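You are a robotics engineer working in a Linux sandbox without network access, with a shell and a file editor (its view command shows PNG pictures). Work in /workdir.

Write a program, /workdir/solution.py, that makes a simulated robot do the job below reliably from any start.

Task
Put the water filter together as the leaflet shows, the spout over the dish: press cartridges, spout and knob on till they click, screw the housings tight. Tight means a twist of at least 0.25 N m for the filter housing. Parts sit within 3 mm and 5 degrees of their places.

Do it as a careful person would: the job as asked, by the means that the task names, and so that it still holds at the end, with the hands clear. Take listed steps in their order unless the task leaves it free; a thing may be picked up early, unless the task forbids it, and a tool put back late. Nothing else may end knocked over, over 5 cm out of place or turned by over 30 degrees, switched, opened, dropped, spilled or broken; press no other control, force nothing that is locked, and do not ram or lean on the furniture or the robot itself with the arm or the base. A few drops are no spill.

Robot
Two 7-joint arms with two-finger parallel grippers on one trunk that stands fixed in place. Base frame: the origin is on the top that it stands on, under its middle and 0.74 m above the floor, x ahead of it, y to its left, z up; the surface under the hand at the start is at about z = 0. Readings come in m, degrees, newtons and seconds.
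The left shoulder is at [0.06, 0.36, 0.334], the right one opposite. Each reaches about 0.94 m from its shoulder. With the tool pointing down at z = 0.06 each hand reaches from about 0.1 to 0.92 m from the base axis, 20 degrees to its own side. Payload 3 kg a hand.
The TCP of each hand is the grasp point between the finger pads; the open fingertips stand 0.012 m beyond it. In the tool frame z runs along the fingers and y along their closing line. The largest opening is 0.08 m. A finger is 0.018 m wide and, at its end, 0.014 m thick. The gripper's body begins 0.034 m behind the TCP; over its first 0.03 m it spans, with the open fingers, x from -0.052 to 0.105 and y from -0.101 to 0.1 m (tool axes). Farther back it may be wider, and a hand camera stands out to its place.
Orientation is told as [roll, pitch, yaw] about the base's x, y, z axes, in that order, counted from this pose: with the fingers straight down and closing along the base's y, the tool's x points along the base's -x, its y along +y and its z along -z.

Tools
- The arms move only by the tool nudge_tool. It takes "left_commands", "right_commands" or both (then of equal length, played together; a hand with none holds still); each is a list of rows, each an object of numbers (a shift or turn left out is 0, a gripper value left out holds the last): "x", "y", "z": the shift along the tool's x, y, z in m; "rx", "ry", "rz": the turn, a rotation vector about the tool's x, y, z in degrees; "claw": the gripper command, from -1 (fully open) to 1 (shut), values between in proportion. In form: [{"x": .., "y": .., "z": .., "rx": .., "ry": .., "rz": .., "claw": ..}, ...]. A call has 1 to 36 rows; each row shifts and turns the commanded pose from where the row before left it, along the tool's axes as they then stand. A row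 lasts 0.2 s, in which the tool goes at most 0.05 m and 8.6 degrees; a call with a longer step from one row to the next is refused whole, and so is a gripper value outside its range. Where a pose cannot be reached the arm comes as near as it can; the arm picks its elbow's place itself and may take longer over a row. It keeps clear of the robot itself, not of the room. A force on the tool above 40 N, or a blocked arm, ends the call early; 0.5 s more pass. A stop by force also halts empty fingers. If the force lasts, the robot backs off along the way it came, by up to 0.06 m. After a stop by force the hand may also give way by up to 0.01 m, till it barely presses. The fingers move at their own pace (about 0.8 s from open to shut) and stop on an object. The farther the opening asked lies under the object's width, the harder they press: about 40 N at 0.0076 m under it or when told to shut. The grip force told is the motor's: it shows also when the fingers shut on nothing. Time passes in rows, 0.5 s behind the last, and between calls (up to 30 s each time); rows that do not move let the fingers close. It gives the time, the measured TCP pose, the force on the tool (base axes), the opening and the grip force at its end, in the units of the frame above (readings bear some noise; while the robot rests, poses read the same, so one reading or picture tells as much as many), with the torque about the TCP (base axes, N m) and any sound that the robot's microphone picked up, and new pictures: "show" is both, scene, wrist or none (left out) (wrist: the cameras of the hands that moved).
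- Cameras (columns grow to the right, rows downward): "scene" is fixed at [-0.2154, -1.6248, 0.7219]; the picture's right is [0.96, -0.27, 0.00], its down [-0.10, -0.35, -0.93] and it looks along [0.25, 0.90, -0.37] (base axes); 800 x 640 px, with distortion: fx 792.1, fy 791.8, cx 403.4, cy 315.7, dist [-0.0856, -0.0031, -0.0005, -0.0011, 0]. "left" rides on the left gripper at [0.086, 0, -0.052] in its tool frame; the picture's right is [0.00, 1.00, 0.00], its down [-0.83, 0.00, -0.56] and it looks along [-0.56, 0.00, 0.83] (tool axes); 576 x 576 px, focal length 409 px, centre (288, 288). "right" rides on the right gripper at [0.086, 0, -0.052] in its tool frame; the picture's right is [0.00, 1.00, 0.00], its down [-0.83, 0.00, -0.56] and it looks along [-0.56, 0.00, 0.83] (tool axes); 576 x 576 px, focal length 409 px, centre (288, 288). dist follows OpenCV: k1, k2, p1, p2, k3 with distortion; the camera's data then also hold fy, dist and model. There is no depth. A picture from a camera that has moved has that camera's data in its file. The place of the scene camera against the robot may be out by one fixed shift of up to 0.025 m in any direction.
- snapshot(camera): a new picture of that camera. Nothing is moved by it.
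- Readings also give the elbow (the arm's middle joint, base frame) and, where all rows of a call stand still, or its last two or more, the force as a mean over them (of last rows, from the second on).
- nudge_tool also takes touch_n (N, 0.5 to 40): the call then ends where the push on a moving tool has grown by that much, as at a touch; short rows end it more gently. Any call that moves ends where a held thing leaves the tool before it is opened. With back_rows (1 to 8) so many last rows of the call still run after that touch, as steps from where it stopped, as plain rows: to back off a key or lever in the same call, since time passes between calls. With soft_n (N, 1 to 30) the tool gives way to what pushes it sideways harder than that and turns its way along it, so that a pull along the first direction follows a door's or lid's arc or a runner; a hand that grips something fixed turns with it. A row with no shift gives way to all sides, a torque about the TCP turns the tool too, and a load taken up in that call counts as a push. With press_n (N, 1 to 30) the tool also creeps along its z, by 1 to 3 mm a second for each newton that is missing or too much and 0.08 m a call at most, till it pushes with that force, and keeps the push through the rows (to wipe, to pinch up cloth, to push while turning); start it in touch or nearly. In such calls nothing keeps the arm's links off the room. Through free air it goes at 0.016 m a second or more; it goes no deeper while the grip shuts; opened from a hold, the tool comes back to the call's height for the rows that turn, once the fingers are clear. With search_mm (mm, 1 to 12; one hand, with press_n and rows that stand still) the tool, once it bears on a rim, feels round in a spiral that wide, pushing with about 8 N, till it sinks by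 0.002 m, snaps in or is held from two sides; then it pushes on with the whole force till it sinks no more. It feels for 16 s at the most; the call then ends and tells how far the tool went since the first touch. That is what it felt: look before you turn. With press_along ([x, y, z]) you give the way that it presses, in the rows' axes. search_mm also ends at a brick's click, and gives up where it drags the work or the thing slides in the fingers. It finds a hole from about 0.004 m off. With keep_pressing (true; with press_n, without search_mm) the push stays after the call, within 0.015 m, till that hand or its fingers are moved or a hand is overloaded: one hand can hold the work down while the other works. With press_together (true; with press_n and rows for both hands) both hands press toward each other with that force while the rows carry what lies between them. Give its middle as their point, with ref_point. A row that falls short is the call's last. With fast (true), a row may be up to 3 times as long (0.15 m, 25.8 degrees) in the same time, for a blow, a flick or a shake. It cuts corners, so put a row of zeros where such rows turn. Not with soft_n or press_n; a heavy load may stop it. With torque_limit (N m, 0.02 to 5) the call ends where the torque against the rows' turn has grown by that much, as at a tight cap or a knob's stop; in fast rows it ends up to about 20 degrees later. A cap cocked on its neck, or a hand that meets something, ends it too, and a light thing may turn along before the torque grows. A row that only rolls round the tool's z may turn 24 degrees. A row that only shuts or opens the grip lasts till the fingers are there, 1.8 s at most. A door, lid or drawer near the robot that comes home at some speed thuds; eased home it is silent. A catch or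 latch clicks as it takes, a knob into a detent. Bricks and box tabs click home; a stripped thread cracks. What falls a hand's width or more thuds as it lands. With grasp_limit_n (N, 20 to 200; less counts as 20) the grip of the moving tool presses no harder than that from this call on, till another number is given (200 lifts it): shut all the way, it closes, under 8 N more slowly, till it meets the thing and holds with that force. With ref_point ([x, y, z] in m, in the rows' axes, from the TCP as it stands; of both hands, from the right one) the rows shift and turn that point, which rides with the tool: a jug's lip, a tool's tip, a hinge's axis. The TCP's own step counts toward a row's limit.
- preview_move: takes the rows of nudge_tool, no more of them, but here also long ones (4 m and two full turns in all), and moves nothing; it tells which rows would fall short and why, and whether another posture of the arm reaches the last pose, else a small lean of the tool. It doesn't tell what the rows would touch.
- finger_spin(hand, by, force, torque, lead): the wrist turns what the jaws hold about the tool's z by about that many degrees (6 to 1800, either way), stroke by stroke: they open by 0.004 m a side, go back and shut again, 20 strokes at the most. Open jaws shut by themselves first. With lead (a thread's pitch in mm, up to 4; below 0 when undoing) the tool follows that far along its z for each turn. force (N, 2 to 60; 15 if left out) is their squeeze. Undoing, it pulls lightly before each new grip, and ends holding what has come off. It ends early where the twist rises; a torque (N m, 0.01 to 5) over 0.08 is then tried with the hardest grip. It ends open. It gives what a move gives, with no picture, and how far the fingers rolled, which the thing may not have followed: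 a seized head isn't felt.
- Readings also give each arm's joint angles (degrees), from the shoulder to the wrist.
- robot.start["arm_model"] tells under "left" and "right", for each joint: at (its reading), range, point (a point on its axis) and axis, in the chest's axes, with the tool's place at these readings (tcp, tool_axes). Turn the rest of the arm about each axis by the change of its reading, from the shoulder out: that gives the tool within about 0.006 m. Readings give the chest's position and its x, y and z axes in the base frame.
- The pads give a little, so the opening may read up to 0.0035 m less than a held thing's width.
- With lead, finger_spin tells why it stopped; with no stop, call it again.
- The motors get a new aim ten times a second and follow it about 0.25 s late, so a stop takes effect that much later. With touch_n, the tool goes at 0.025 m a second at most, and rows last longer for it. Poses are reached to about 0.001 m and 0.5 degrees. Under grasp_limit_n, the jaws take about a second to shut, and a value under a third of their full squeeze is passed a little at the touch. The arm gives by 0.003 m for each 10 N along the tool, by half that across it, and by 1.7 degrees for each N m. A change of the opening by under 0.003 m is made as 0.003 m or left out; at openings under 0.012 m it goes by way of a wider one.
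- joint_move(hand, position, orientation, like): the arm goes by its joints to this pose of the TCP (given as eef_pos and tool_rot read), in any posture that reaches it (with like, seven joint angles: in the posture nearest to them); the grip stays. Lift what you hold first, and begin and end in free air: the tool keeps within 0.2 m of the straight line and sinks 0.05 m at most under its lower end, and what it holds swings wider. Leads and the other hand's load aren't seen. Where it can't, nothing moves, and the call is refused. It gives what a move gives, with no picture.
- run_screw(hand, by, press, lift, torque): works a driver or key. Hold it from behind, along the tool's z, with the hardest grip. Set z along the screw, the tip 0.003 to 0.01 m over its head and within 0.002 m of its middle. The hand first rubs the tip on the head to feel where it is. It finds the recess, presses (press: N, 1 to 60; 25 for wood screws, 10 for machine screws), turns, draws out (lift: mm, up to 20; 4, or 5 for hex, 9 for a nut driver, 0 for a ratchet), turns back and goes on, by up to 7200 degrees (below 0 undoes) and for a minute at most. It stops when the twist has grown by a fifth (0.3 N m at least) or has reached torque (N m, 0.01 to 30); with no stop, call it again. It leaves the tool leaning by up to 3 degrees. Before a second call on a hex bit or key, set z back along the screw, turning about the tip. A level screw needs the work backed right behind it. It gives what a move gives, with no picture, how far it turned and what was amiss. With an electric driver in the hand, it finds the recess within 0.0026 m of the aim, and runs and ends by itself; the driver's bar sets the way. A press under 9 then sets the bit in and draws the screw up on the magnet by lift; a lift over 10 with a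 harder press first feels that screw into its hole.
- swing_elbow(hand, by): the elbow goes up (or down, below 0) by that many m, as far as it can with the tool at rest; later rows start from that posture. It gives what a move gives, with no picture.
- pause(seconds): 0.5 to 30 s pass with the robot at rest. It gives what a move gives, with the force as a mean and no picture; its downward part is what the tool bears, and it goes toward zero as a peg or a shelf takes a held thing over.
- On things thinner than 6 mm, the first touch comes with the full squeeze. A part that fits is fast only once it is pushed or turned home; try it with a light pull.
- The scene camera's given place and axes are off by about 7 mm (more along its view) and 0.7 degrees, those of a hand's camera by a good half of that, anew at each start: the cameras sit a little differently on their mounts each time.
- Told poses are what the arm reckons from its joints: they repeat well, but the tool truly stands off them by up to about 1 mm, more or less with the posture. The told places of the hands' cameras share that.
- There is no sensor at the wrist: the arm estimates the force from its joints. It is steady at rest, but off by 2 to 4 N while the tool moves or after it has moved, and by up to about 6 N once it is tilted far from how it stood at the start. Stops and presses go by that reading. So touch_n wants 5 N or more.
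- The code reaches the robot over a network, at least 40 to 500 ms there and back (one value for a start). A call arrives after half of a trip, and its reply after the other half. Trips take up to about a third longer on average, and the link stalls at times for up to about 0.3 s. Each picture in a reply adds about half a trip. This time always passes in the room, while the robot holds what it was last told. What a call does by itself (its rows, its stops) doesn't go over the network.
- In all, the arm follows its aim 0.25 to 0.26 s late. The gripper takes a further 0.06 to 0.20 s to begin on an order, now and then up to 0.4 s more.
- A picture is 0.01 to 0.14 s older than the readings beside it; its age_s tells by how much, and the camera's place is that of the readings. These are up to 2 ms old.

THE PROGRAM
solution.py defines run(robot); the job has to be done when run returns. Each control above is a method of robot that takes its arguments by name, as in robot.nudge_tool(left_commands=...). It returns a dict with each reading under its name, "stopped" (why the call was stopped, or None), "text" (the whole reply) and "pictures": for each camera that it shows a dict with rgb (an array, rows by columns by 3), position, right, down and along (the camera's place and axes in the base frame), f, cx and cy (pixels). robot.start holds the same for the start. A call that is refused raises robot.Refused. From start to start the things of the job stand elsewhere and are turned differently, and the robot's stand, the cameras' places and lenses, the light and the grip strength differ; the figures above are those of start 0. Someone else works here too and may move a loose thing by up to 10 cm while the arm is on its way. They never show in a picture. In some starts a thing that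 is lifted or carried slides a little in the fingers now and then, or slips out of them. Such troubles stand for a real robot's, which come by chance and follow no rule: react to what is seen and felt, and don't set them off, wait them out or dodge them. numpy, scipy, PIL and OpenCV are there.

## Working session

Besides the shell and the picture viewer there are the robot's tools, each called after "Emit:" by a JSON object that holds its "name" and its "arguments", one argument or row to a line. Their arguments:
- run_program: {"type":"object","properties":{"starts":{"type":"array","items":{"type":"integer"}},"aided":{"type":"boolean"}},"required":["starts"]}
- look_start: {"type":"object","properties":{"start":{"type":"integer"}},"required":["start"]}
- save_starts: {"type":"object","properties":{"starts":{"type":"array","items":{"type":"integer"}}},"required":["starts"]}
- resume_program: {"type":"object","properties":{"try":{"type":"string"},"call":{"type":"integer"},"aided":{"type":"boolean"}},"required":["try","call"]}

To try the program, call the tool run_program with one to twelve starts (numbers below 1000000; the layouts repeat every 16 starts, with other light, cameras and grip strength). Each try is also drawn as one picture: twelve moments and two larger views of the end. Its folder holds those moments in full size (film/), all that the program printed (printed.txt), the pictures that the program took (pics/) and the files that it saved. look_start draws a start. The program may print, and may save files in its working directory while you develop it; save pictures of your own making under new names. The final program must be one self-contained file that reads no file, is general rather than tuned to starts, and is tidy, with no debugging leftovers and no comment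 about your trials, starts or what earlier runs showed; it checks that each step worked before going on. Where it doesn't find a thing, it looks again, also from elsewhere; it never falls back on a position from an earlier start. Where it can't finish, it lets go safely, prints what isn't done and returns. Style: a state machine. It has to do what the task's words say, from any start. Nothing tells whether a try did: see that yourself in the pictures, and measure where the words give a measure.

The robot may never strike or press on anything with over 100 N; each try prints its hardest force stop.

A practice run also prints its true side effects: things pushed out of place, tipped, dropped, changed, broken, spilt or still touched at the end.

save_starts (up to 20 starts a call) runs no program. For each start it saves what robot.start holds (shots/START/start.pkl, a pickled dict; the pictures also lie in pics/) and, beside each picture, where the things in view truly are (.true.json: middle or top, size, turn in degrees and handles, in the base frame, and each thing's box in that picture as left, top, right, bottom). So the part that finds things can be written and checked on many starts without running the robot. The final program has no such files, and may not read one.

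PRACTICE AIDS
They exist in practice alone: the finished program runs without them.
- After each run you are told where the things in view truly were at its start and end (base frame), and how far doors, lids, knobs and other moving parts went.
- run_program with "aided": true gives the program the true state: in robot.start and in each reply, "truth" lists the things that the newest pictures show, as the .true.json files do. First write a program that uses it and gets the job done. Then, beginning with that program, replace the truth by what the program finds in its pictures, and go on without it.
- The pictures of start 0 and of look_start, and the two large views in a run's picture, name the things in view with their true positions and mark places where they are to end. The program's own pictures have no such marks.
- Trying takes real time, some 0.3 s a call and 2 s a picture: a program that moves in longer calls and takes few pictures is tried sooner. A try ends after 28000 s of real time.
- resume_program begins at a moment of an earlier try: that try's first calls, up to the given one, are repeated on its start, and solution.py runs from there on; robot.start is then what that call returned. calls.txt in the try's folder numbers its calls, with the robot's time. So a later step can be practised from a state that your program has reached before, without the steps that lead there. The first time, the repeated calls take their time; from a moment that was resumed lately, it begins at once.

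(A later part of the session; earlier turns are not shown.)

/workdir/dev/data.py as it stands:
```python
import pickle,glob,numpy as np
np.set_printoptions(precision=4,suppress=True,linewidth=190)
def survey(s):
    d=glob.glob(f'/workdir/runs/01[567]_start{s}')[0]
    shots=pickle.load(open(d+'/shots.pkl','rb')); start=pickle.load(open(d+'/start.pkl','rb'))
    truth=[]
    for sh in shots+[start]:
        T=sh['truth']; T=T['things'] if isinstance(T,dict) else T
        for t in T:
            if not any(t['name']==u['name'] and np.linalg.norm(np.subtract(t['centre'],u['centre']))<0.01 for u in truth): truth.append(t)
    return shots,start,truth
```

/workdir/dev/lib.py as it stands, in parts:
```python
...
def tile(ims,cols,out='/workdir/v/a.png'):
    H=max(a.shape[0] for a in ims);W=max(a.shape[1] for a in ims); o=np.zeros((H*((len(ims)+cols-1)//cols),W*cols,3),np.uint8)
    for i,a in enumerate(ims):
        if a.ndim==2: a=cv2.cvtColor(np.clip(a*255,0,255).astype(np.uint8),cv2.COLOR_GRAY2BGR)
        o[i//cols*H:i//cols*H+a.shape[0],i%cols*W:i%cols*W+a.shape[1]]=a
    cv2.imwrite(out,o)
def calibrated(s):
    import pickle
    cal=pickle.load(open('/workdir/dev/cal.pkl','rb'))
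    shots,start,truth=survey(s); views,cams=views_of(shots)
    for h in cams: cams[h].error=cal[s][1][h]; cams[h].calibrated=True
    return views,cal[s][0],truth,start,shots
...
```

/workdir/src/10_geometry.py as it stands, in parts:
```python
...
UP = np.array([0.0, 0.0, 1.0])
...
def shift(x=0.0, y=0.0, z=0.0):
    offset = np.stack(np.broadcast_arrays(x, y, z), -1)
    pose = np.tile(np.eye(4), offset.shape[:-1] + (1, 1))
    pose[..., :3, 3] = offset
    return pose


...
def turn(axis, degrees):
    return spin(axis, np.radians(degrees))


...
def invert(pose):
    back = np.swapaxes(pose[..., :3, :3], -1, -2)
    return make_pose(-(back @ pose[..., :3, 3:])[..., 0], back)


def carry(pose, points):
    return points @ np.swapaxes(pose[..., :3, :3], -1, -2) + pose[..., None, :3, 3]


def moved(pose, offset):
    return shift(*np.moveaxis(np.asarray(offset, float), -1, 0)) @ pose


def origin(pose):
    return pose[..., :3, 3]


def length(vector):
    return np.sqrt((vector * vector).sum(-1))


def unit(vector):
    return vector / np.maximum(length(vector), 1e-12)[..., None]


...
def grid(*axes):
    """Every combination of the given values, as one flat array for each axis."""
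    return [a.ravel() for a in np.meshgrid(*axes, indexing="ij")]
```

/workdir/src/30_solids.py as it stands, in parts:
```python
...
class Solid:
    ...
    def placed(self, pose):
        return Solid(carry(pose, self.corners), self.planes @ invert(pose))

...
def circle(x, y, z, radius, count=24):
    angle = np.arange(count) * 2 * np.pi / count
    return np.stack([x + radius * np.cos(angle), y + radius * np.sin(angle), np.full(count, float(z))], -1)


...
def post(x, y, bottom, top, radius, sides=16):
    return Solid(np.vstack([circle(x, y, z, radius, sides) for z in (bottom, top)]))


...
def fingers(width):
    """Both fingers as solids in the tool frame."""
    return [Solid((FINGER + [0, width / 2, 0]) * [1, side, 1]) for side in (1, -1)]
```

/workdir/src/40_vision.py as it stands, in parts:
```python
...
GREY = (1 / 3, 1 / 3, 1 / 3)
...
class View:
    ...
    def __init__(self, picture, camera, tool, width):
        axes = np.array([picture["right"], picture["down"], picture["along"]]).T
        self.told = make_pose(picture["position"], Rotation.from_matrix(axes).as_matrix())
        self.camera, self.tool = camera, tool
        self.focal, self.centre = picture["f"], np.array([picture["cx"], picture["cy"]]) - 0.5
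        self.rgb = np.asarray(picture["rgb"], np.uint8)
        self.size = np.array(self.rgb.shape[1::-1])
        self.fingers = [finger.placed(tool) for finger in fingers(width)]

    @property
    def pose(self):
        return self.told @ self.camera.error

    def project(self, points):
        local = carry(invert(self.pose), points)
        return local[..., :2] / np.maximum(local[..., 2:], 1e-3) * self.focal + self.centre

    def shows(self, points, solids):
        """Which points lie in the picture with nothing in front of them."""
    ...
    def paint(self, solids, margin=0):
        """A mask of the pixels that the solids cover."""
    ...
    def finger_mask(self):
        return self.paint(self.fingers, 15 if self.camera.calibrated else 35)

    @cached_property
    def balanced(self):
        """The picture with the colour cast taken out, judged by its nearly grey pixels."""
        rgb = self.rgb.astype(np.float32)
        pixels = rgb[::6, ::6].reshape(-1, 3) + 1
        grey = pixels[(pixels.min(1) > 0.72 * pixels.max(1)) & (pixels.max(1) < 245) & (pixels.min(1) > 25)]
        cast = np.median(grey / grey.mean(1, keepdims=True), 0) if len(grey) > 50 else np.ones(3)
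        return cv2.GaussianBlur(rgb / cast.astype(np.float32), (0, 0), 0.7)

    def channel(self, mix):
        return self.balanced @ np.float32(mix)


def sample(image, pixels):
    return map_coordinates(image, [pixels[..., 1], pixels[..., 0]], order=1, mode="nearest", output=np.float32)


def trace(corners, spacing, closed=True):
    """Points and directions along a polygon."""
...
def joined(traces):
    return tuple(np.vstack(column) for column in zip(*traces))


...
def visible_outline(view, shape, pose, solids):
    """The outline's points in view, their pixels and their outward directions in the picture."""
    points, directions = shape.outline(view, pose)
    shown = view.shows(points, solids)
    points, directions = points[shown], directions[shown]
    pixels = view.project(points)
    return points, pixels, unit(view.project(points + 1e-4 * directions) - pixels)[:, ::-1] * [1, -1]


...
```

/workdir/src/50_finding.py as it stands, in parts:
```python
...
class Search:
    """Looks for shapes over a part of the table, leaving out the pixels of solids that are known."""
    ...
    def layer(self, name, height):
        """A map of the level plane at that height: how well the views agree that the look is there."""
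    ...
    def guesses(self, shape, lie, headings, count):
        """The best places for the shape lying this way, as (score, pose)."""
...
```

View /workdir/v/a.png

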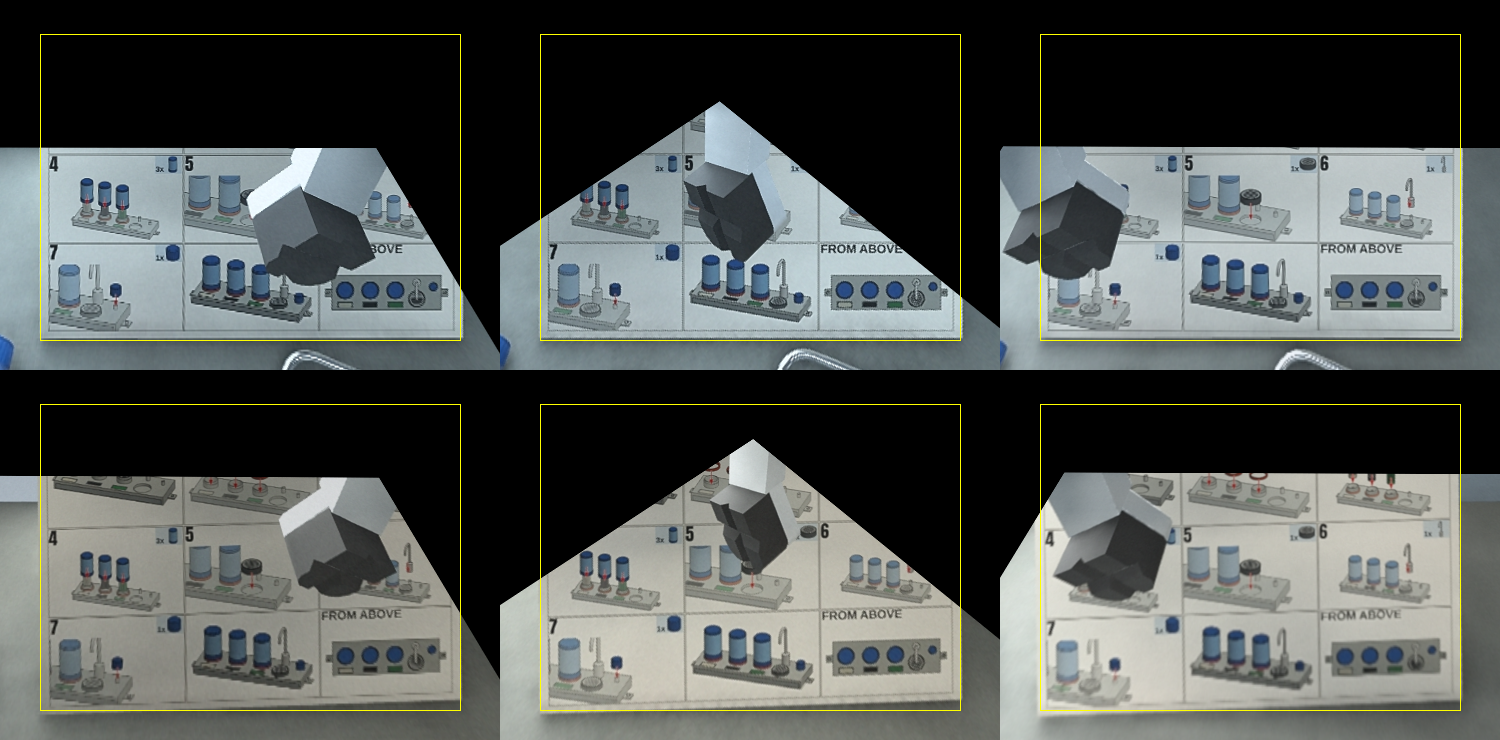

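```bash
cd /workdir; cat > src/45_shapes.py <<'E'
# ---------------------------------------------------------------------------
# The things on the table. A part's frame lies in the middle of the end that
# goes down when it is fitted, with z up along its axis.
# ---------------------------------------------------------------------------
DECK, NECK_TOP = 0.030, 0.0525
NECKS = [(0.008, y) for y in (0.140, 0.055, -0.030)]
LABELS = [(-0.041, y) for _, y in NECKS]
RECESS, SPOUT_POST, KNOB_POST = (-0.021, -0.102), (0.034, -0.102), (0.020, -0.158)
UPRIGHT = np.eye(4)
MIXES = {"red": (1, -0.5, -0.5), "green": (-0.5, 1, -0.5), "blue": (-1, 0, 1), "wood": (1, 0, -1),
         "white": GREY, "black": tuple(-share for share in GREY), "busy": GREY}

TRUNK = [post(0, 0, 0, 0.04, 0.054), box((-0.11, 0.035), (-0.035, 0.035), (0.03, 0.125)),
         rod((-0.02, 0, 0.1), (-0.18, 0, 0.8), 0.025)]
for shoulder_y in (0.36, -0.36):
    TRUNK += [post(0.06, shoulder_y, 0, 0.14, 0.075), post(0.06, shoulder_y, 0.14, 0.40, 0.062),
              box((-0.1, 0.07), (shoulder_y - 0.1, shoulder_y + 0.1), (0, 0.015)),
              box((-0.09, 0.06), (shoulder_y - 0.08, shoulder_y + 0.08), (0, 0.1))]


def rectangle(x, y, z, half_x, half_y):
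    return [(x + i * half_x, y + j * half_y, z) for i, j in ((-1, -1), (1, -1), (1, 1), (-1, 1))]


class Shape:
    """What a thing looks like: its colour cue, its solids and the ways it can lie (pose, headings)."""

    def __init__(self, name, cue, solids, lies):
        self.name, self.cue, self.solids, self.lies = name, cue, solids, lies
        self.mix, self.signed = MIXES[cue], cue != "busy"
        self.contrast = 5 if cue == "black" else 10
        corners = np.vstack([solid.corners for solid in solids])
        self.middle = (corners.min(0) + corners.max(0)) / 2


class Fixture(Shape):
    """A shape whose outline is a fixed set of lines."""

    def __init__(self, name, cue, solids, headings, lines, inside, outside):
        super().__init__(name, cue, solids, [(UPRIGHT, headings)])
        self.signed, self.lines = False, joined(lines)
        self.inside, self.outside = joined(inside)[0], joined(outside)[0]

    def probes(self, lie):
        """Points that bear the shape's cue, and points round it that don't."""
        return self.inside, self.outside

    def outline(self, eye):
        return self.lines


class Round(Shape):
    """A turned shape. Its profile runs in (radius, z) from the inside of its foot outward, up and inward."""

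    def __init__(self, name, cue, profile, rolls=True):
        self.profile = np.array(profile, float)
        self.radius, self.height = self.profile.max(0)
        self.flipped = shift(z=self.height) @ turn(0, 180)
        lying = shift(z=self.radius) @ turn(1, 90) @ shift(z=-self.height / 2)
        super().__init__(name, cue, [post(0, 0, 0, self.height, self.radius)],
                         [(UPRIGHT, [0])] + [(lying, range(0, 180, 10))] * rolls)

    def probes(self, lie):
        if lie[2, 2] < 0.5:
            inside = [trace(rectangle(0, 0, self.radius, self.height / 2 - 0.004, self.radius * share), 0.008)
                      for share in (0.2, 0.75)]
            outside = [trace(rectangle(0, 0, self.radius, self.height / 2 + 0.009, self.radius + 0.007), 0.008)]
        elif self.profile[0, 0] > 0:
            inside = [trace(circle(0, 0, self.height, self.radius - 0.0025), 0.006)]
            outside = [trace(circle(0, 0, self.height, self.radius + step), 0.01) for step in (-0.013, 0.008)]
        else:
            inside = [trace(circle(0, 0, z, self.radius * share), 0.008)
                      for z, share in ((self.height, 0.3), (self.height, 0.75), (self.height / 2, 0.6))]
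            outside = [trace(circle(0, 0, self.height, self.radius + 0.008), 0.008)]
        return joined(inside)[0] + [0, 0, min(lie[2, 3], DECK) * (lie[2, 2] > 0.5)], joined(outside)[0]

    def outline(self, eye):
        """The rims and flanks that part the faces turned to the eye from the others."""
        out = circle(0, 0, 0, 1, max(24, round(1600 * self.radius)))
        radii, heights = self.profile.T
        facing = ((out @ eye - radii[:-1, None]) * np.diff(heights)[:, None]
                  - ((eye[2] - heights[:-1]) * np.diff(radii))[:, None]) > 0
        lines = []
        for i in range(int(radii[0] == 0), len(facing)):
            if min(heights[i], self.height - heights[i]) < 0.003:
                way = facing[i].astype(int) - facing[i - 1]
                lines.append(((out * radii[i] + UP * heights[i])[way != 0], (np.cross(UP, out) * way[:, None])[way != 0]))
            if heights[i + 1] - heights[i] > 0.004 and np.hypot(*eye[:2]) > radii[i] * 1.05:
                for side in (1, -1):
                    angle = math.atan2(eye[1], eye[0]) + side * math.acos(radii[i] / np.hypot(*eye[:2]))
                    ends = [(radii[i] * math.cos(angle), radii[i] * math.sin(angle), z) for z in heights[i:i + 2]]
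                    lines.append(trace(ends[::side], 0.003, closed=False))
        return joined(lines)


class Spout(Shape):
    """A collar and a bent tube; the hook points along -x."""

    def __init__(self):
        self.radius, self.height, self.gauge = 0.013, 0.15, 0.004
        bend = np.radians(np.arange(0, 181, 30))
        arc = np.stack([0.028 * (np.cos(bend) - 1), 0 * bend, 0.118 + 0.028 * np.sin(bend)], -1)
        self.spine = np.vstack([[0, 0, 0.04], arc, [-0.056, 0, 0.108]])
        self.collar = Round("collar", "busy", [(0, 0), (self.radius, 0), (self.radius, 0.04), (0, 0.04)])
        fine = np.radians(np.arange(0, 181, 5))
        self.tube = trace(np.vstack([self.spine[0], np.stack(
            [0.028 * (np.cos(fine) - 1), 0 * fine, 0.118 + 0.028 * np.sin(fine)], -1), self.spine[-1]]), 0.003, False)
        lying = [shift(-0.075, 0, 0.013) @ turn(1, 93.6) @ turn(2, side) for side in (90, -90)]
        super().__init__("spout", "busy", self.collar.solids + [rod(a, b, 0.0045) for a, b in zip(self.spine, self.spine[1:])],
                         [(lie, range(0, 360, 5)) for lie in lying] + [(UPRIGHT, range(0, 360, 15))])

    def probes(self, lie):
        points, along = (column[::3] for column in self.tube)
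        across = np.cross(along, [0, 1, 0]) if lie[2, 2] < 0.5 else np.array([0, 1, 0])
        collar = np.array([(x, 0, z) for x in (-0.007, 0.007) for z in (0.005, 0.015, 0.025, 0.035)])
        outside = [points + 0.013 * across, points - 0.013 * across, collar * [3.2, 1, 1]]
        return carry(lie, np.vstack([points, collar])), carry(lie, np.vstack(outside))

    def outline(self, eye):
        points, along = self.tube
        across = unit(np.cross(along, eye - points)) * self.gauge
        clear = np.abs((unit(eye - points) * along).sum(1)) < 0.93
        return joined([self.collar.outline(eye)] + [((points + side * across)[clear], side * along[clear]) for side in (1, -1)])


def on_leaflet(*spots):
    """Points of the leaflet's slanted face, given across it and up it."""
    return [(up * 0.5, across, up * 0.866) for across, up in spots]


BASE = Fixture(
    "base", "white",
    [box((-0.058, 0.058), (-0.185, 0.185), (0, DECK)), box((-0.013, 0.013), (-0.208, 0.208), (0, 0.007)),
     post(*SPOUT_POST, DECK, 0.0503, 0.006), post(*KNOB_POST, DECK, 0.044, 0.005)]
    + [post(*neck, DECK, NECK_TOP, 0.0235) for neck in NECKS],
    range(-60, 61, 2),
    [trace(rectangle(0, 0, DECK, 0.058, 0.185), 0.008), trace(circle(*RECESS, DECK, 0.0293, 72), 0.006)]
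    + [trace(rectangle(*label, DECK, 0.0097, 0.025), 0.006) for label in LABELS]
    + [trace(circle(*neck, NECK_TOP, 0.020, 72), 0.005) for neck in NECKS],
    [trace(rectangle(0, 0, DECK, 0.05, 0.177), 0.03)], [trace(rectangle(0, 0, DECK, 0.07, 0.2), 0.03)])
RULES = ([trace(on_leaflet((-0.202, up), (0.202, up)), 0.012, False) for up in (0.010, 0.097, 0.185)]
         + [trace(on_leaflet((y, 0.010), (y, 0.185)), 0.012, False) for y in (-0.202, -0.0675, 0.0675, 0.202)])
LEAFLET = Fixture(
    "leaflet", "busy", [Solid([(x, y, z) for y in (-0.21, 0.21) for x, z in ((0, 0), (0.153, 0.265), (0.193, 0))])],
    range(-45, 46, 1), RULES, RULES + [trace(on_leaflet((-0.19, 0.045), (0.19, 0.045)), 0.012, False)],
    [trace([(-0.014, -0.21, 0), (-0.014, 0.21, 0)], 0.012, False)]
    + [trace(on_leaflet((y, 0), (y, 0.15)), 0.012, False) for y in (-0.225, 0.225)])
REST = Fixture(
    "spout rest", "wood", [box((-0.045, 0.045), (-0.035, 0.035), (0, 0.008)), box((-0.025, 0.025), (-0.006, 0.006), (0, 0.028))],
    range(0, 180, 6), [trace(rectangle(0, 0, 0.008, 0.045, 0.035), 0.005)],
    [trace(rectangle(0, 0, 0.008, 0.04, 0.03), 0.01)], [trace(rectangle(0, 0, 0.008, 0.051, 0.041), 0.01)])

RING = Round("seal ring", "red", [(0.0245, 0), (0.0295, 0), (0.0295, 0.008), (0.0245, 0.008), (0.0245, 0)], rolls=False)
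CARTRIDGES = [Round(f"{colour} cartridge", colour, [(0, 0), (0.017, 0), (0.017, 0.085), (0, 0.085)])
              for colour in ("white", "black", "green")]
HOUSING = Round("housing", "blue", [(0, 0), (0.028, 0), (0.028, 0.016), (0.027, 0.017), (0.027, 0.089), (0.028, 0.090),
                                    (0.028, 0.096), (0.026, 0.098), (0, 0.098)])
DISH = Round("dish", "busy", [(0, 0), (0.028, 0), (0.028, 0.019), (0.027, 0.02), (0, 0.02)])
KNOB = Round("knob", "blue", [(0, 0), (0.0145, 0), (0.0145, 0.025), (0.0135, 0.026), (0, 0.026)])
SPOUT = Spout()
E
python3 - <<'E'
import re
p='/workdir/src/40_vision.py'; s=open(p).read()
s=s.replace('''    points, directions = shape.outline(view, pose)
    shown''','''    points, directions = shape.outline(carry(invert(pose), origin(view.pose)[None])[0])
    points, directions = carry(pose, points), directions @ pose[:3, :3].T
    shown''')
s=s.replace('''        self.fingers = [finger.placed(tool) for finger in fingers(width)]
''','''        self.fingers = [finger.placed(tool) for finger in fingers(width)]
        self.channels, self.masks = {}, {}
''')
s=s.replace('''        return self.paint(self.fingers, 15 if self.camera.calibrated else 35)
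''','''        margin = 15 if self.camera.calibrated else 35
        if margin not in self.masks:
            self.masks[margin] = self.paint(self.fingers, margin)
        return self.masks[margin]
''')
s=s.replace('''        return self.balanced @ np.float32(mix)
''','''        if mix not in self.channels:
            self.channels[mix] = self.balanced @ np.float32(mix)
        return self.channels[mix]
''')
open(p,'w').write(s)
E
python3 - <<'E'
import sys; sys.path.insert(0,'/workdir/dev')
from lib import *
import time
ims=[]
for s in (18,22):
    views,B,truth,start,shots=calibrated(s)
    known=TRUNK+[x.placed(B) for x in BASE.solids]
    t0=time.time(); S=Search(views,known,(-0.05,-0.68),(0.75,0.75))
    for cue,z in(('busy',0.008),('white',0.016),('black',0.016)):
        L=S.layer(cue,z); b=S.border; ims.append(L[b:-b,b:-b][::-1,::-1]); print(cue,time.time()-t0)
    for shape in [LEAFLET,REST,RING,HOUSING,KNOB,*CARTRIDGES,DISH,SPOUT]:
        g=sorted([x for lie,h in shape.lies for x in S.guesses(shape,lie,h,5)],key=lambda x:-x[0])[:5]
        print(shape.name,[(round(a,2),carry(p,shape.middle[None])[0].round(3).tolist()) for a,p in g],round(time.time()-t0,1))
tile(ims,3)
E
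```

```text
busy 0.3423197269439697
white 0.4790632724761963
black 0.644911527633667
leaflet [(0.44, [0.652, 0.034, 0.132]), (0.35, [0.652, -0.002, 0.132]), (0.34, [0.655, -0.101, 0.132]), (0.33, [0.652, 0.066, 0.132]), (0.31, [0.655, -0.024, 0.132])] 2.3
spout rest [(0.98, [0.403, -0.293, 0.014]), (0.52, [0.115, -0.644, 0.014]), (0.48, [0.556, -0.647, 0.014]), (0.45, [0.427, -0.296, 0.014]), (0.45, [0.565, -0.605, 0.014])] 2.5
seal ring [(0.96, [0.295, 0.058, 0.004]), (0.92, [0.208, 0.16, 0.004]), (0.91, [0.283, -0.041, 0.004]), (0.21, [0.289, 0.007, 0.004]), (0.14, [0.241, -0.068, 0.004])] 2.7
housing [(0.88, [0.346, 0.265, 0.028]), (0.84, [0.589, 0.346, 0.028]), (0.81, [0.193, 0.268, 0.028]), (0.65, [0.577, 0.367, 0.049]), (0.63, [0.187, 0.292, 0.028])] 2.9
knob [(0.98, [0.592, -0.236, 0.014]), (0.95, [0.589, -0.233, 0.013]), (0.58, [0.586, 0.301, 0.014]), (0.56, [0.214, 0.235, 0.014]), (0.53, [0.325, 0.229, 0.014])] 3.0
white cartridge [(0.77, [0.394, 0.424, 0.017]), (0.66, [0.391, 0.427, 0.042]), (0.64, [0.577, -0.128, 0.017]), (0.57, [0.571, 0.115, 0.017]), (0.55, [0.577, -0.098, 0.017])] 3.2
black cartridge [(0.86, [0.49, 0.193, 0.017]), (0.62, [0.493, 0.217, 0.017]), (0.56, [0.487, 0.169, 0.017]), (0.5, [0.478, 0.196, 0.042]), (0.38, [0.73, -0.188, 0.042])] 3.3
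green cartridge [(0.99, [0.499, 0.04, 0.017]), (0.61, [0.508, 0.064, 0.017]), (0.58, [0.49, 0.016, 0.017]), (0.51, [0.493, 0.049, 0.042]), (0.42, [0.481, 0.019, 0.042])] 3.6
dish [(0.88, [0.226, -0.224, 0.01]), (0.66, [0.583, 0.082, 0.028]), (0.61, [0.217, -0.221, 0.028]), (0.57, [0.583, -0.104, 0.028]), (0.56, [0.58, 0.058, 0.028])] 3.6
spout [(0.73, [0.36, -0.396, 0.008]), (0.51, [0.589, -0.11, 0.008]), (0.5, [0.589, -0.099, 0.008]), (0.49, [0.412, 0.421, 0.075]), (0.48, [0.541, -0.068, 0.008])] 4.2
busy 0.18377399444580078
white 0.2802894115447998
black 0.40145182609558105
leaflet [(0.45, [0.667, -0.061, 0.132]), (0.34, [0.664, -0.1, 0.132]), (0.33, [0.649, -0.065, 0.132]), (0.32, [0.667, -0.034, 0.132]), (0.31, [0.667, 0.073, 0.132])] 2.0
spout rest [(0.97, [0.4, -0.35, 0.014]), (0.44, [0.427, -0.35, 0.014]), (0.44, [0.373, -0.35, 0.014]), (0.34, [0.121, -0.65, 0.014]), (0.33, [0.397, -0.326, 0.014])] 2.2
seal ring [(0.98, [0.514, 0.055, 0.004]), (0.93, [0.313, -0.149, 0.004]), (0.85, [0.322, -0.05, 0.004]), (0.23, [0.331, -0.101, 0.004]), (0.19, [0.304, -0.098, 0.004])] 2.3
housing [(0.87, [0.517, 0.202, 0.028]), (0.79, [0.142, 0.226, 0.028]), (0.75, [0.145, 0.124, 0.028]), (0.66, [0.169, 0.121, 0.028]), (0.55, [0.13, 0.247, 0.028])] 2.5
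knob [(0.99, [0.331, -0.26, 0.014]), (0.93, [0.334, -0.257, 0.013]), (0.62, [0.556, 0.184, 0.014]), (0.6, [0.475, 0.196, 0.014]), (0.59, [0.556, 0.184, 0.013])] 2.6
white cartridge [(0.94, [0.283, 0.067, 0.017]), (0.62, [0.583, -0.227, 0.017]), (0.6, [0.28, 0.043, 0.017]), (0.57, [0.286, 0.091, 0.017]), (0.51, [0.295, 0.079, 0.042])] 2.7
black cartridge [(0.72, [0.307, 0.313, 0.017]), (0.44, [0.391, 0.718, 0.042]), (0.44, [0.094, -0.668, 0.042]), (0.42, [0.283, 0.319, 0.017]), (0.41, [0.331, 0.31, 0.017])] 2.8
green cartridge [(0.99, [0.364, 0.202, 0.017]), (0.59, [0.388, 0.208, 0.017]), (0.57, [0.34, 0.196, 0.017]), (0.33, [0.409, 0.22, 0.017]), (0.32, [0.379, 0.232, 0.017])] 3.0
dish [(0.88, [0.208, -0.143, 0.01]), (0.77, [0.52, -0.203, 0.028]), (0.76, [0.739, -0.14, 0.028]), (0.69, [0.595, -0.02, 0.028]), (0.64, [0.409, 0.718, 0.028])] 3.0
spout [(0.84, [0.522, -0.15, 0.008]), (0.56, [0.566, -0.169, 0.008]), (0.54, [0.55, -0.014, 0.008]), (0.54, [0.249, -0.653, 0.075]), (0.53, [0.547, -0.169, 0.008])] 3.6
```

View /workdir/v/a.png

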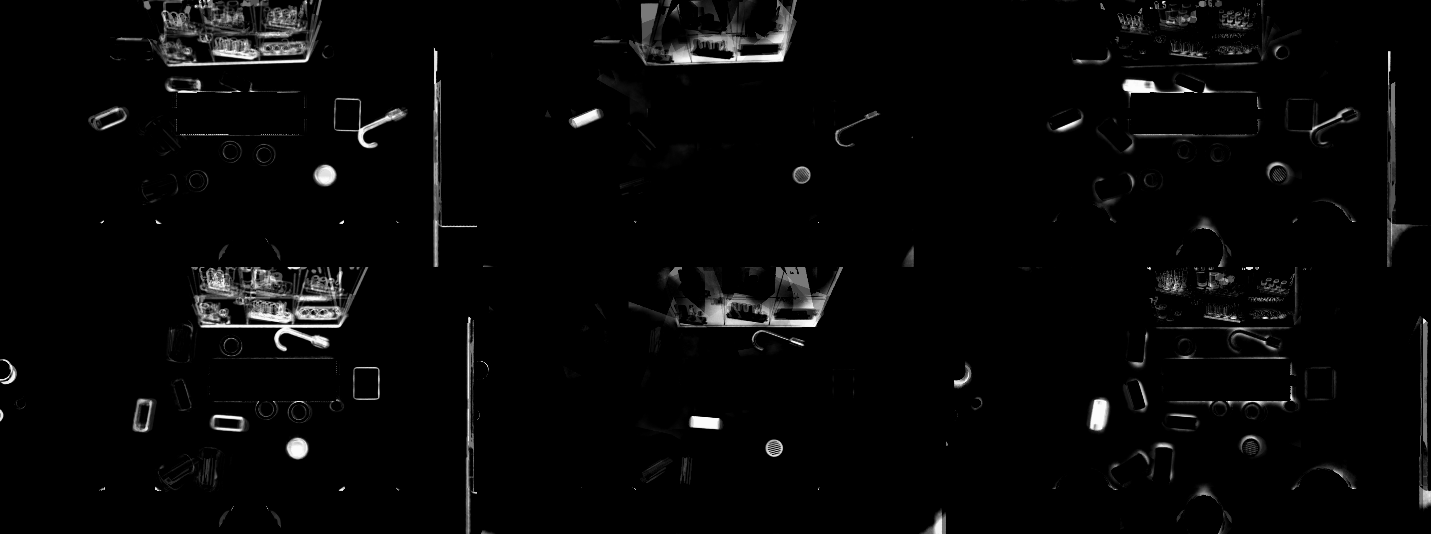

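```bash
cd /workdir; cat > src/55_world.py <<'E'
# ---------------------------------------------------------------------------
# What is known of the table.
# ---------------------------------------------------------------------------
ON_ITS_SUPPORT = (0.01, 0.01, 1e-5, 1e-4, 1e-4, 0.3)
ANY_WAY = (0.01, 0.01, 0.008, 0.2, 0.2, 0.3)


class Thing:
    """Its pose is None while it isn't known where it is; seat is set once it is fitted."""

    def __init__(self, shape):
        self.shape, self.seat = shape, None
        self.put(None)

    def put(self, pose):
        self.pose = pose
        self.solids = [] if pose is None else [solid.placed(pose) for solid in self.shape.solids]

    @property
    def middle(self):
        return carry(self.pose, self.shape.middle[None])[0]


def surface(view, shape, pose, solids, heights):
    """The colours on the flank of a round part at these heights, or None where they aren't in view."""
    eye = carry(invert(pose), origin(view.pose)[None])[0]
    z, angle = grid(heights, math.atan2(eye[1], eye[0]) + np.radians(np.arange(-45, 46, 1.5)))
    points = carry(pose, np.stack([shape.radius * np.cos(angle), shape.radius * np.sin(angle), z], -1))
    if np.hypot(*eye[:2]) < 0.55 * length(eye - shape.middle) or not view.shows(points, solids).all():
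        return None
    colours = np.stack([sample(view.balanced[..., i], view.project(points)) for i in range(3)], -1)
    return np.log(colours + 10).reshape(len(heights), -1, 3).mean(0)


def band_evidence(view, shape, pose, solids):
    """Above zero where the wide band, which marks the open end, is at the foot."""
    zone = np.arange(0.011, 0.015 if shape is HOUSING else 0.0175, 0.001)
    strips = [surface(view, shape, pose, solids, heights)
              for heights in (zone, zone + 0.012, shape.height - zone, shape.height - zone - 0.012)]
    if any(strip is None for strip in strips):
        return 0.0
    if shape is HOUSING:
        foot, head = ((a - b).mean(0) @ shape.mix for a, b in (strips[:2], strips[2:]))
        return float(np.clip((foot - head) / 0.1, -1, 1))
    ribs = [strip.mean(1) - cv2.GaussianBlur(strip.mean(1), (1, 0), 0, sigmaY=4).ravel() for strip in strips]
    foot, head = (((a - b) ** 2).mean() for a, b in (ribs[:2], ribs[2:]))
    return float((foot - head) / (foot + head + 2e-5))


def face_evidence(view, shape, pose, solids):
    """Above zero where the end face in view looks as it should: slots in a dish's head, a hole in the others' foot."""
    eye = carry(invert(pose), origin(view.pose)[None])[0]
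    head = eye[2] > 0
    spots = np.vstack([circle(0, 0, shape.height * head, shape.radius * share, 16) for share in (0.1, 0.2, 0.55, 0.65)])
    points = carry(pose, spots)
    if unit(eye - spots[0])[2] * (1 if head else -1) < 0.5 or not view.shows(points, solids).all():
        return 0.0
    grey = np.log(sample(view.channel(GREY), view.project(points)) + 10)
    marked = grey.std() / 0.06 if shape is DISH else (grey[32:].mean() - grey[:32].mean()) / 0.1
    return float(np.clip(marked - 1, -1, 1)) * (1 if head == (shape is DISH) else -1)


class World:
    def __init__(self):
        self.base, self.leaflet, self.rest = Thing(BASE), Thing(LEAFLET), Thing(REST)
        self.parts = [Thing(shape) for shape in [RING] * 3 + [HOUSING] * 3 + [KNOB] + CARTRIDGES + [DISH, SPOUT]]
        self.things = [self.base, self.leaflet, self.rest] + self.parts

    def solids(self, *without):
        return TRUNK + [solid for thing in self.things if thing not in without for solid in thing.solids]

    def fit(self, thing, pose, views, freedom=ON_ITS_SUPPORT, search=0.006):
        """Fits the thing to the nearest views that show it. Returns the pose and the share borne out."""
        others = self.solids(thing)
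        corners = carry(pose, np.vstack([solid.corners for solid in thing.shape.solids]))
        worth = [view.shows(corners, []).mean() / length(origin(view.pose) - corners.mean(0)) for view in views]
        best = [views[i] for i in np.argsort(worth)[::-1][:6] if worth[i] > 0]
        return fit(thing.shape, pose, best, others, freedom, search=search)

    def settle(self, thing, pose, views):
        """Fits the thing flat on its support, or raised and leaning where that fits clearly better."""
        flat = self.fit(thing, pose, views)
        if thing not in self.parts or flat[1] > 0.93:
            return flat
        free = max((self.fit(thing, moved(pose, rise * UP), views, ANY_WAY) for rise in (0, 0.006)), key=lambda found: found[1])
        return free if free[1] > flat[1] + 0.06 else flat

    def orient(self, part, views):
        """Turns the model of a round part end for end where the pictures show it so. Returns the evidence."""
        if part.shape in (RING, SPOUT):
            return 1.0
        tests = [band_evidence] * (part.shape.height > 0.05) + [face_evidence] * (part.shape is not HOUSING)
        others = self.solids(part)
        votes = [(test(view, part.shape, part.pose, others), length(origin(view.pose) - part.middle))
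                 for view in views for test in tests]
        evidence = sum(vote * (0.4 / distance) ** 2 for vote, distance in votes)
        if evidence < -0.2:
            part.put(part.pose @ part.shape.flipped)
        return evidence

    def search(self, views):
        """Looks for the things whose place isn't known."""
        for thing in self.things[1:]:
            for height in (0, DECK) if thing in self.parts else (0,):
                if thing.pose is None:
                    self.look_for(thing, views, height)

    def look_for(self, thing, views, height):
        middle = origin(self.base.pose)
        reach = np.array([0.1, 0.22]) if height else np.array([0.46, 0.7])
        known = self.solids(self.base) if height else self.solids()
        search = Search(views, known, middle[:2] - reach, middle[:2] + reach)
        guesses = [guess for lie, headings in thing.shape.lies
                   for guess in search.guesses(thing.shape, shift(z=height) @ lie, headings, 3)]
        guesses.sort(key=lambda guess: -guess[0])
        found = []
        for score, pose in guesses[:4]:
            if score > max(0.3, guesses[0][0] - 0.25):
                pose, support = self.settle(thing, pose, views)
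                found.append((support + score / 2, support, pose))
        if found:
            worth, support, pose = max(found, key=lambda entry: entry[0])
            thing.debug = [(round(f[0] * 2 - f[1] * 2, 2), round(f[1], 2)) for f in found]
            if support > 0.4:
                thing.put(pose)
E
python3 - <<'E'
p='/workdir/src/45_shapes.py'; s=open(p).read()
s=s.replace('''        if lie[2, 2] < 0.5:
            inside = [trace(rectangle(0, 0, self.radius, self.height''','''        floor = lie[2, 3] - (self.radius if lie[2, 2] < 0.5 else 0)
        if lie[2, 2] < 0.5:
            inside = [trace(rectangle(0, 0, self.radius, self.height''')
s=s.replace('''        return joined(inside)[0] + [0, 0, min(lie[2, 3], DECK) * (lie[2, 2] > 0.5)], joined(outside)[0]''','''        return joined(inside)[0] + floor * UP, joined(outside)[0] + floor * UP''')
open(p,'w').write(s)
E
cat > dev/evalvis.py <<'E'
import sys; sys.path.insert(0,'/workdir/dev')
from lib import *
import time,pickle
NAME={'housing':'filter housing','white cartridge':'sediment cartridge','black cartridge':'carbon cartridge','green cartridge':'mineral cartridge','dish':'drip dish','knob':'tap knob'}
out={}
for s in map(int,sys.argv[1:]):
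    views,B,truth,start,shots=calibrated(s)
    t0=time.time(); W=World(); W.base.put(B); W.search(views); t1=time.time()
    line_=[]
    for th in W.things[1:]:
        n=th.shape.name
        if th.pose is None: line_.append(f'{n} LOST {getattr(th,"debug",None)}'); continue
        pose,sup=W.settle(th,th.pose,views); th.put(pose)
        T=[t for t in truth if t['name']==NAME.get(n,n)]
        e=min((th.middle-np.array(t['centre']) for t in T),key=length)*1000
        ev=W.orient(th,views) if th in W.parts else 1
        line_.append(f"{n[:5]} {length(e[:2]):.1f}/{e[2]:.0f} s{th.debug[0][0]:.2f} {sup:.2f}"+(f' e{ev:.1f}' if ev!=1 else ''))
    print(s,'%.0fs'%(t1-t0),' | '.join(line_),flush=True)
    pickle.dump([th.pose for th in W.things],open(f'/workdir/dev/world{s}.pkl','wb'))
E
(OMP_NUM_THREADS=1 python3 dev/evalvis.py 16 17 18 19 20 21 22 23 > /tmp/a.txt 2>&1 & OMP_NUM_THREADS=1 python3 dev/evalvis.py 24 25 26 27 28 29 30 31 > /tmp/b.txt 2>&1; wait); cat /tmp/a.txt /tmp/b.txt
```

```text
Traceback (most recent call last):
  File "/workdir/dev/evalvis.py", line 16, in <module>
    ev=W.orient(th,views) if th in W.parts else 1
       ~~~~~~~~^^^^^^^^^^
  File "/workdir/src/55_world.py", line 92, in orient
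    tests = [band_evidence] * (part.shape.height > 0.05) + [face_evidence] * (part.shape is not HOUSING)
            ~~~~~~~~~~~~~~~~^~~~~~~~~~~~~~~~~~~~~~~~~~~~
TypeError: can't multiply sequence by non-int of type 'numpy.bool'
Traceback (most recent call last):
  File "/workdir/dev/evalvis.py", line 16, in <module>
    ev=W.orient(th,views) if th in W.parts else 1
       ~~~~~~~~^^^^^^^^^^
  File "/workdir/src/55_world.py", line 92, in orient
    tests = [band_evidence] * (part.shape.height > 0.05) + [face_evidence] * (part.shape is not HOUSING)
            ~~~~~~~~~~~~~~~~^~~~~~~~~~~~~~~~~~~~~~~~~~~~
TypeError: can't multiply sequence by non-int of type 'numpy.bool'
```

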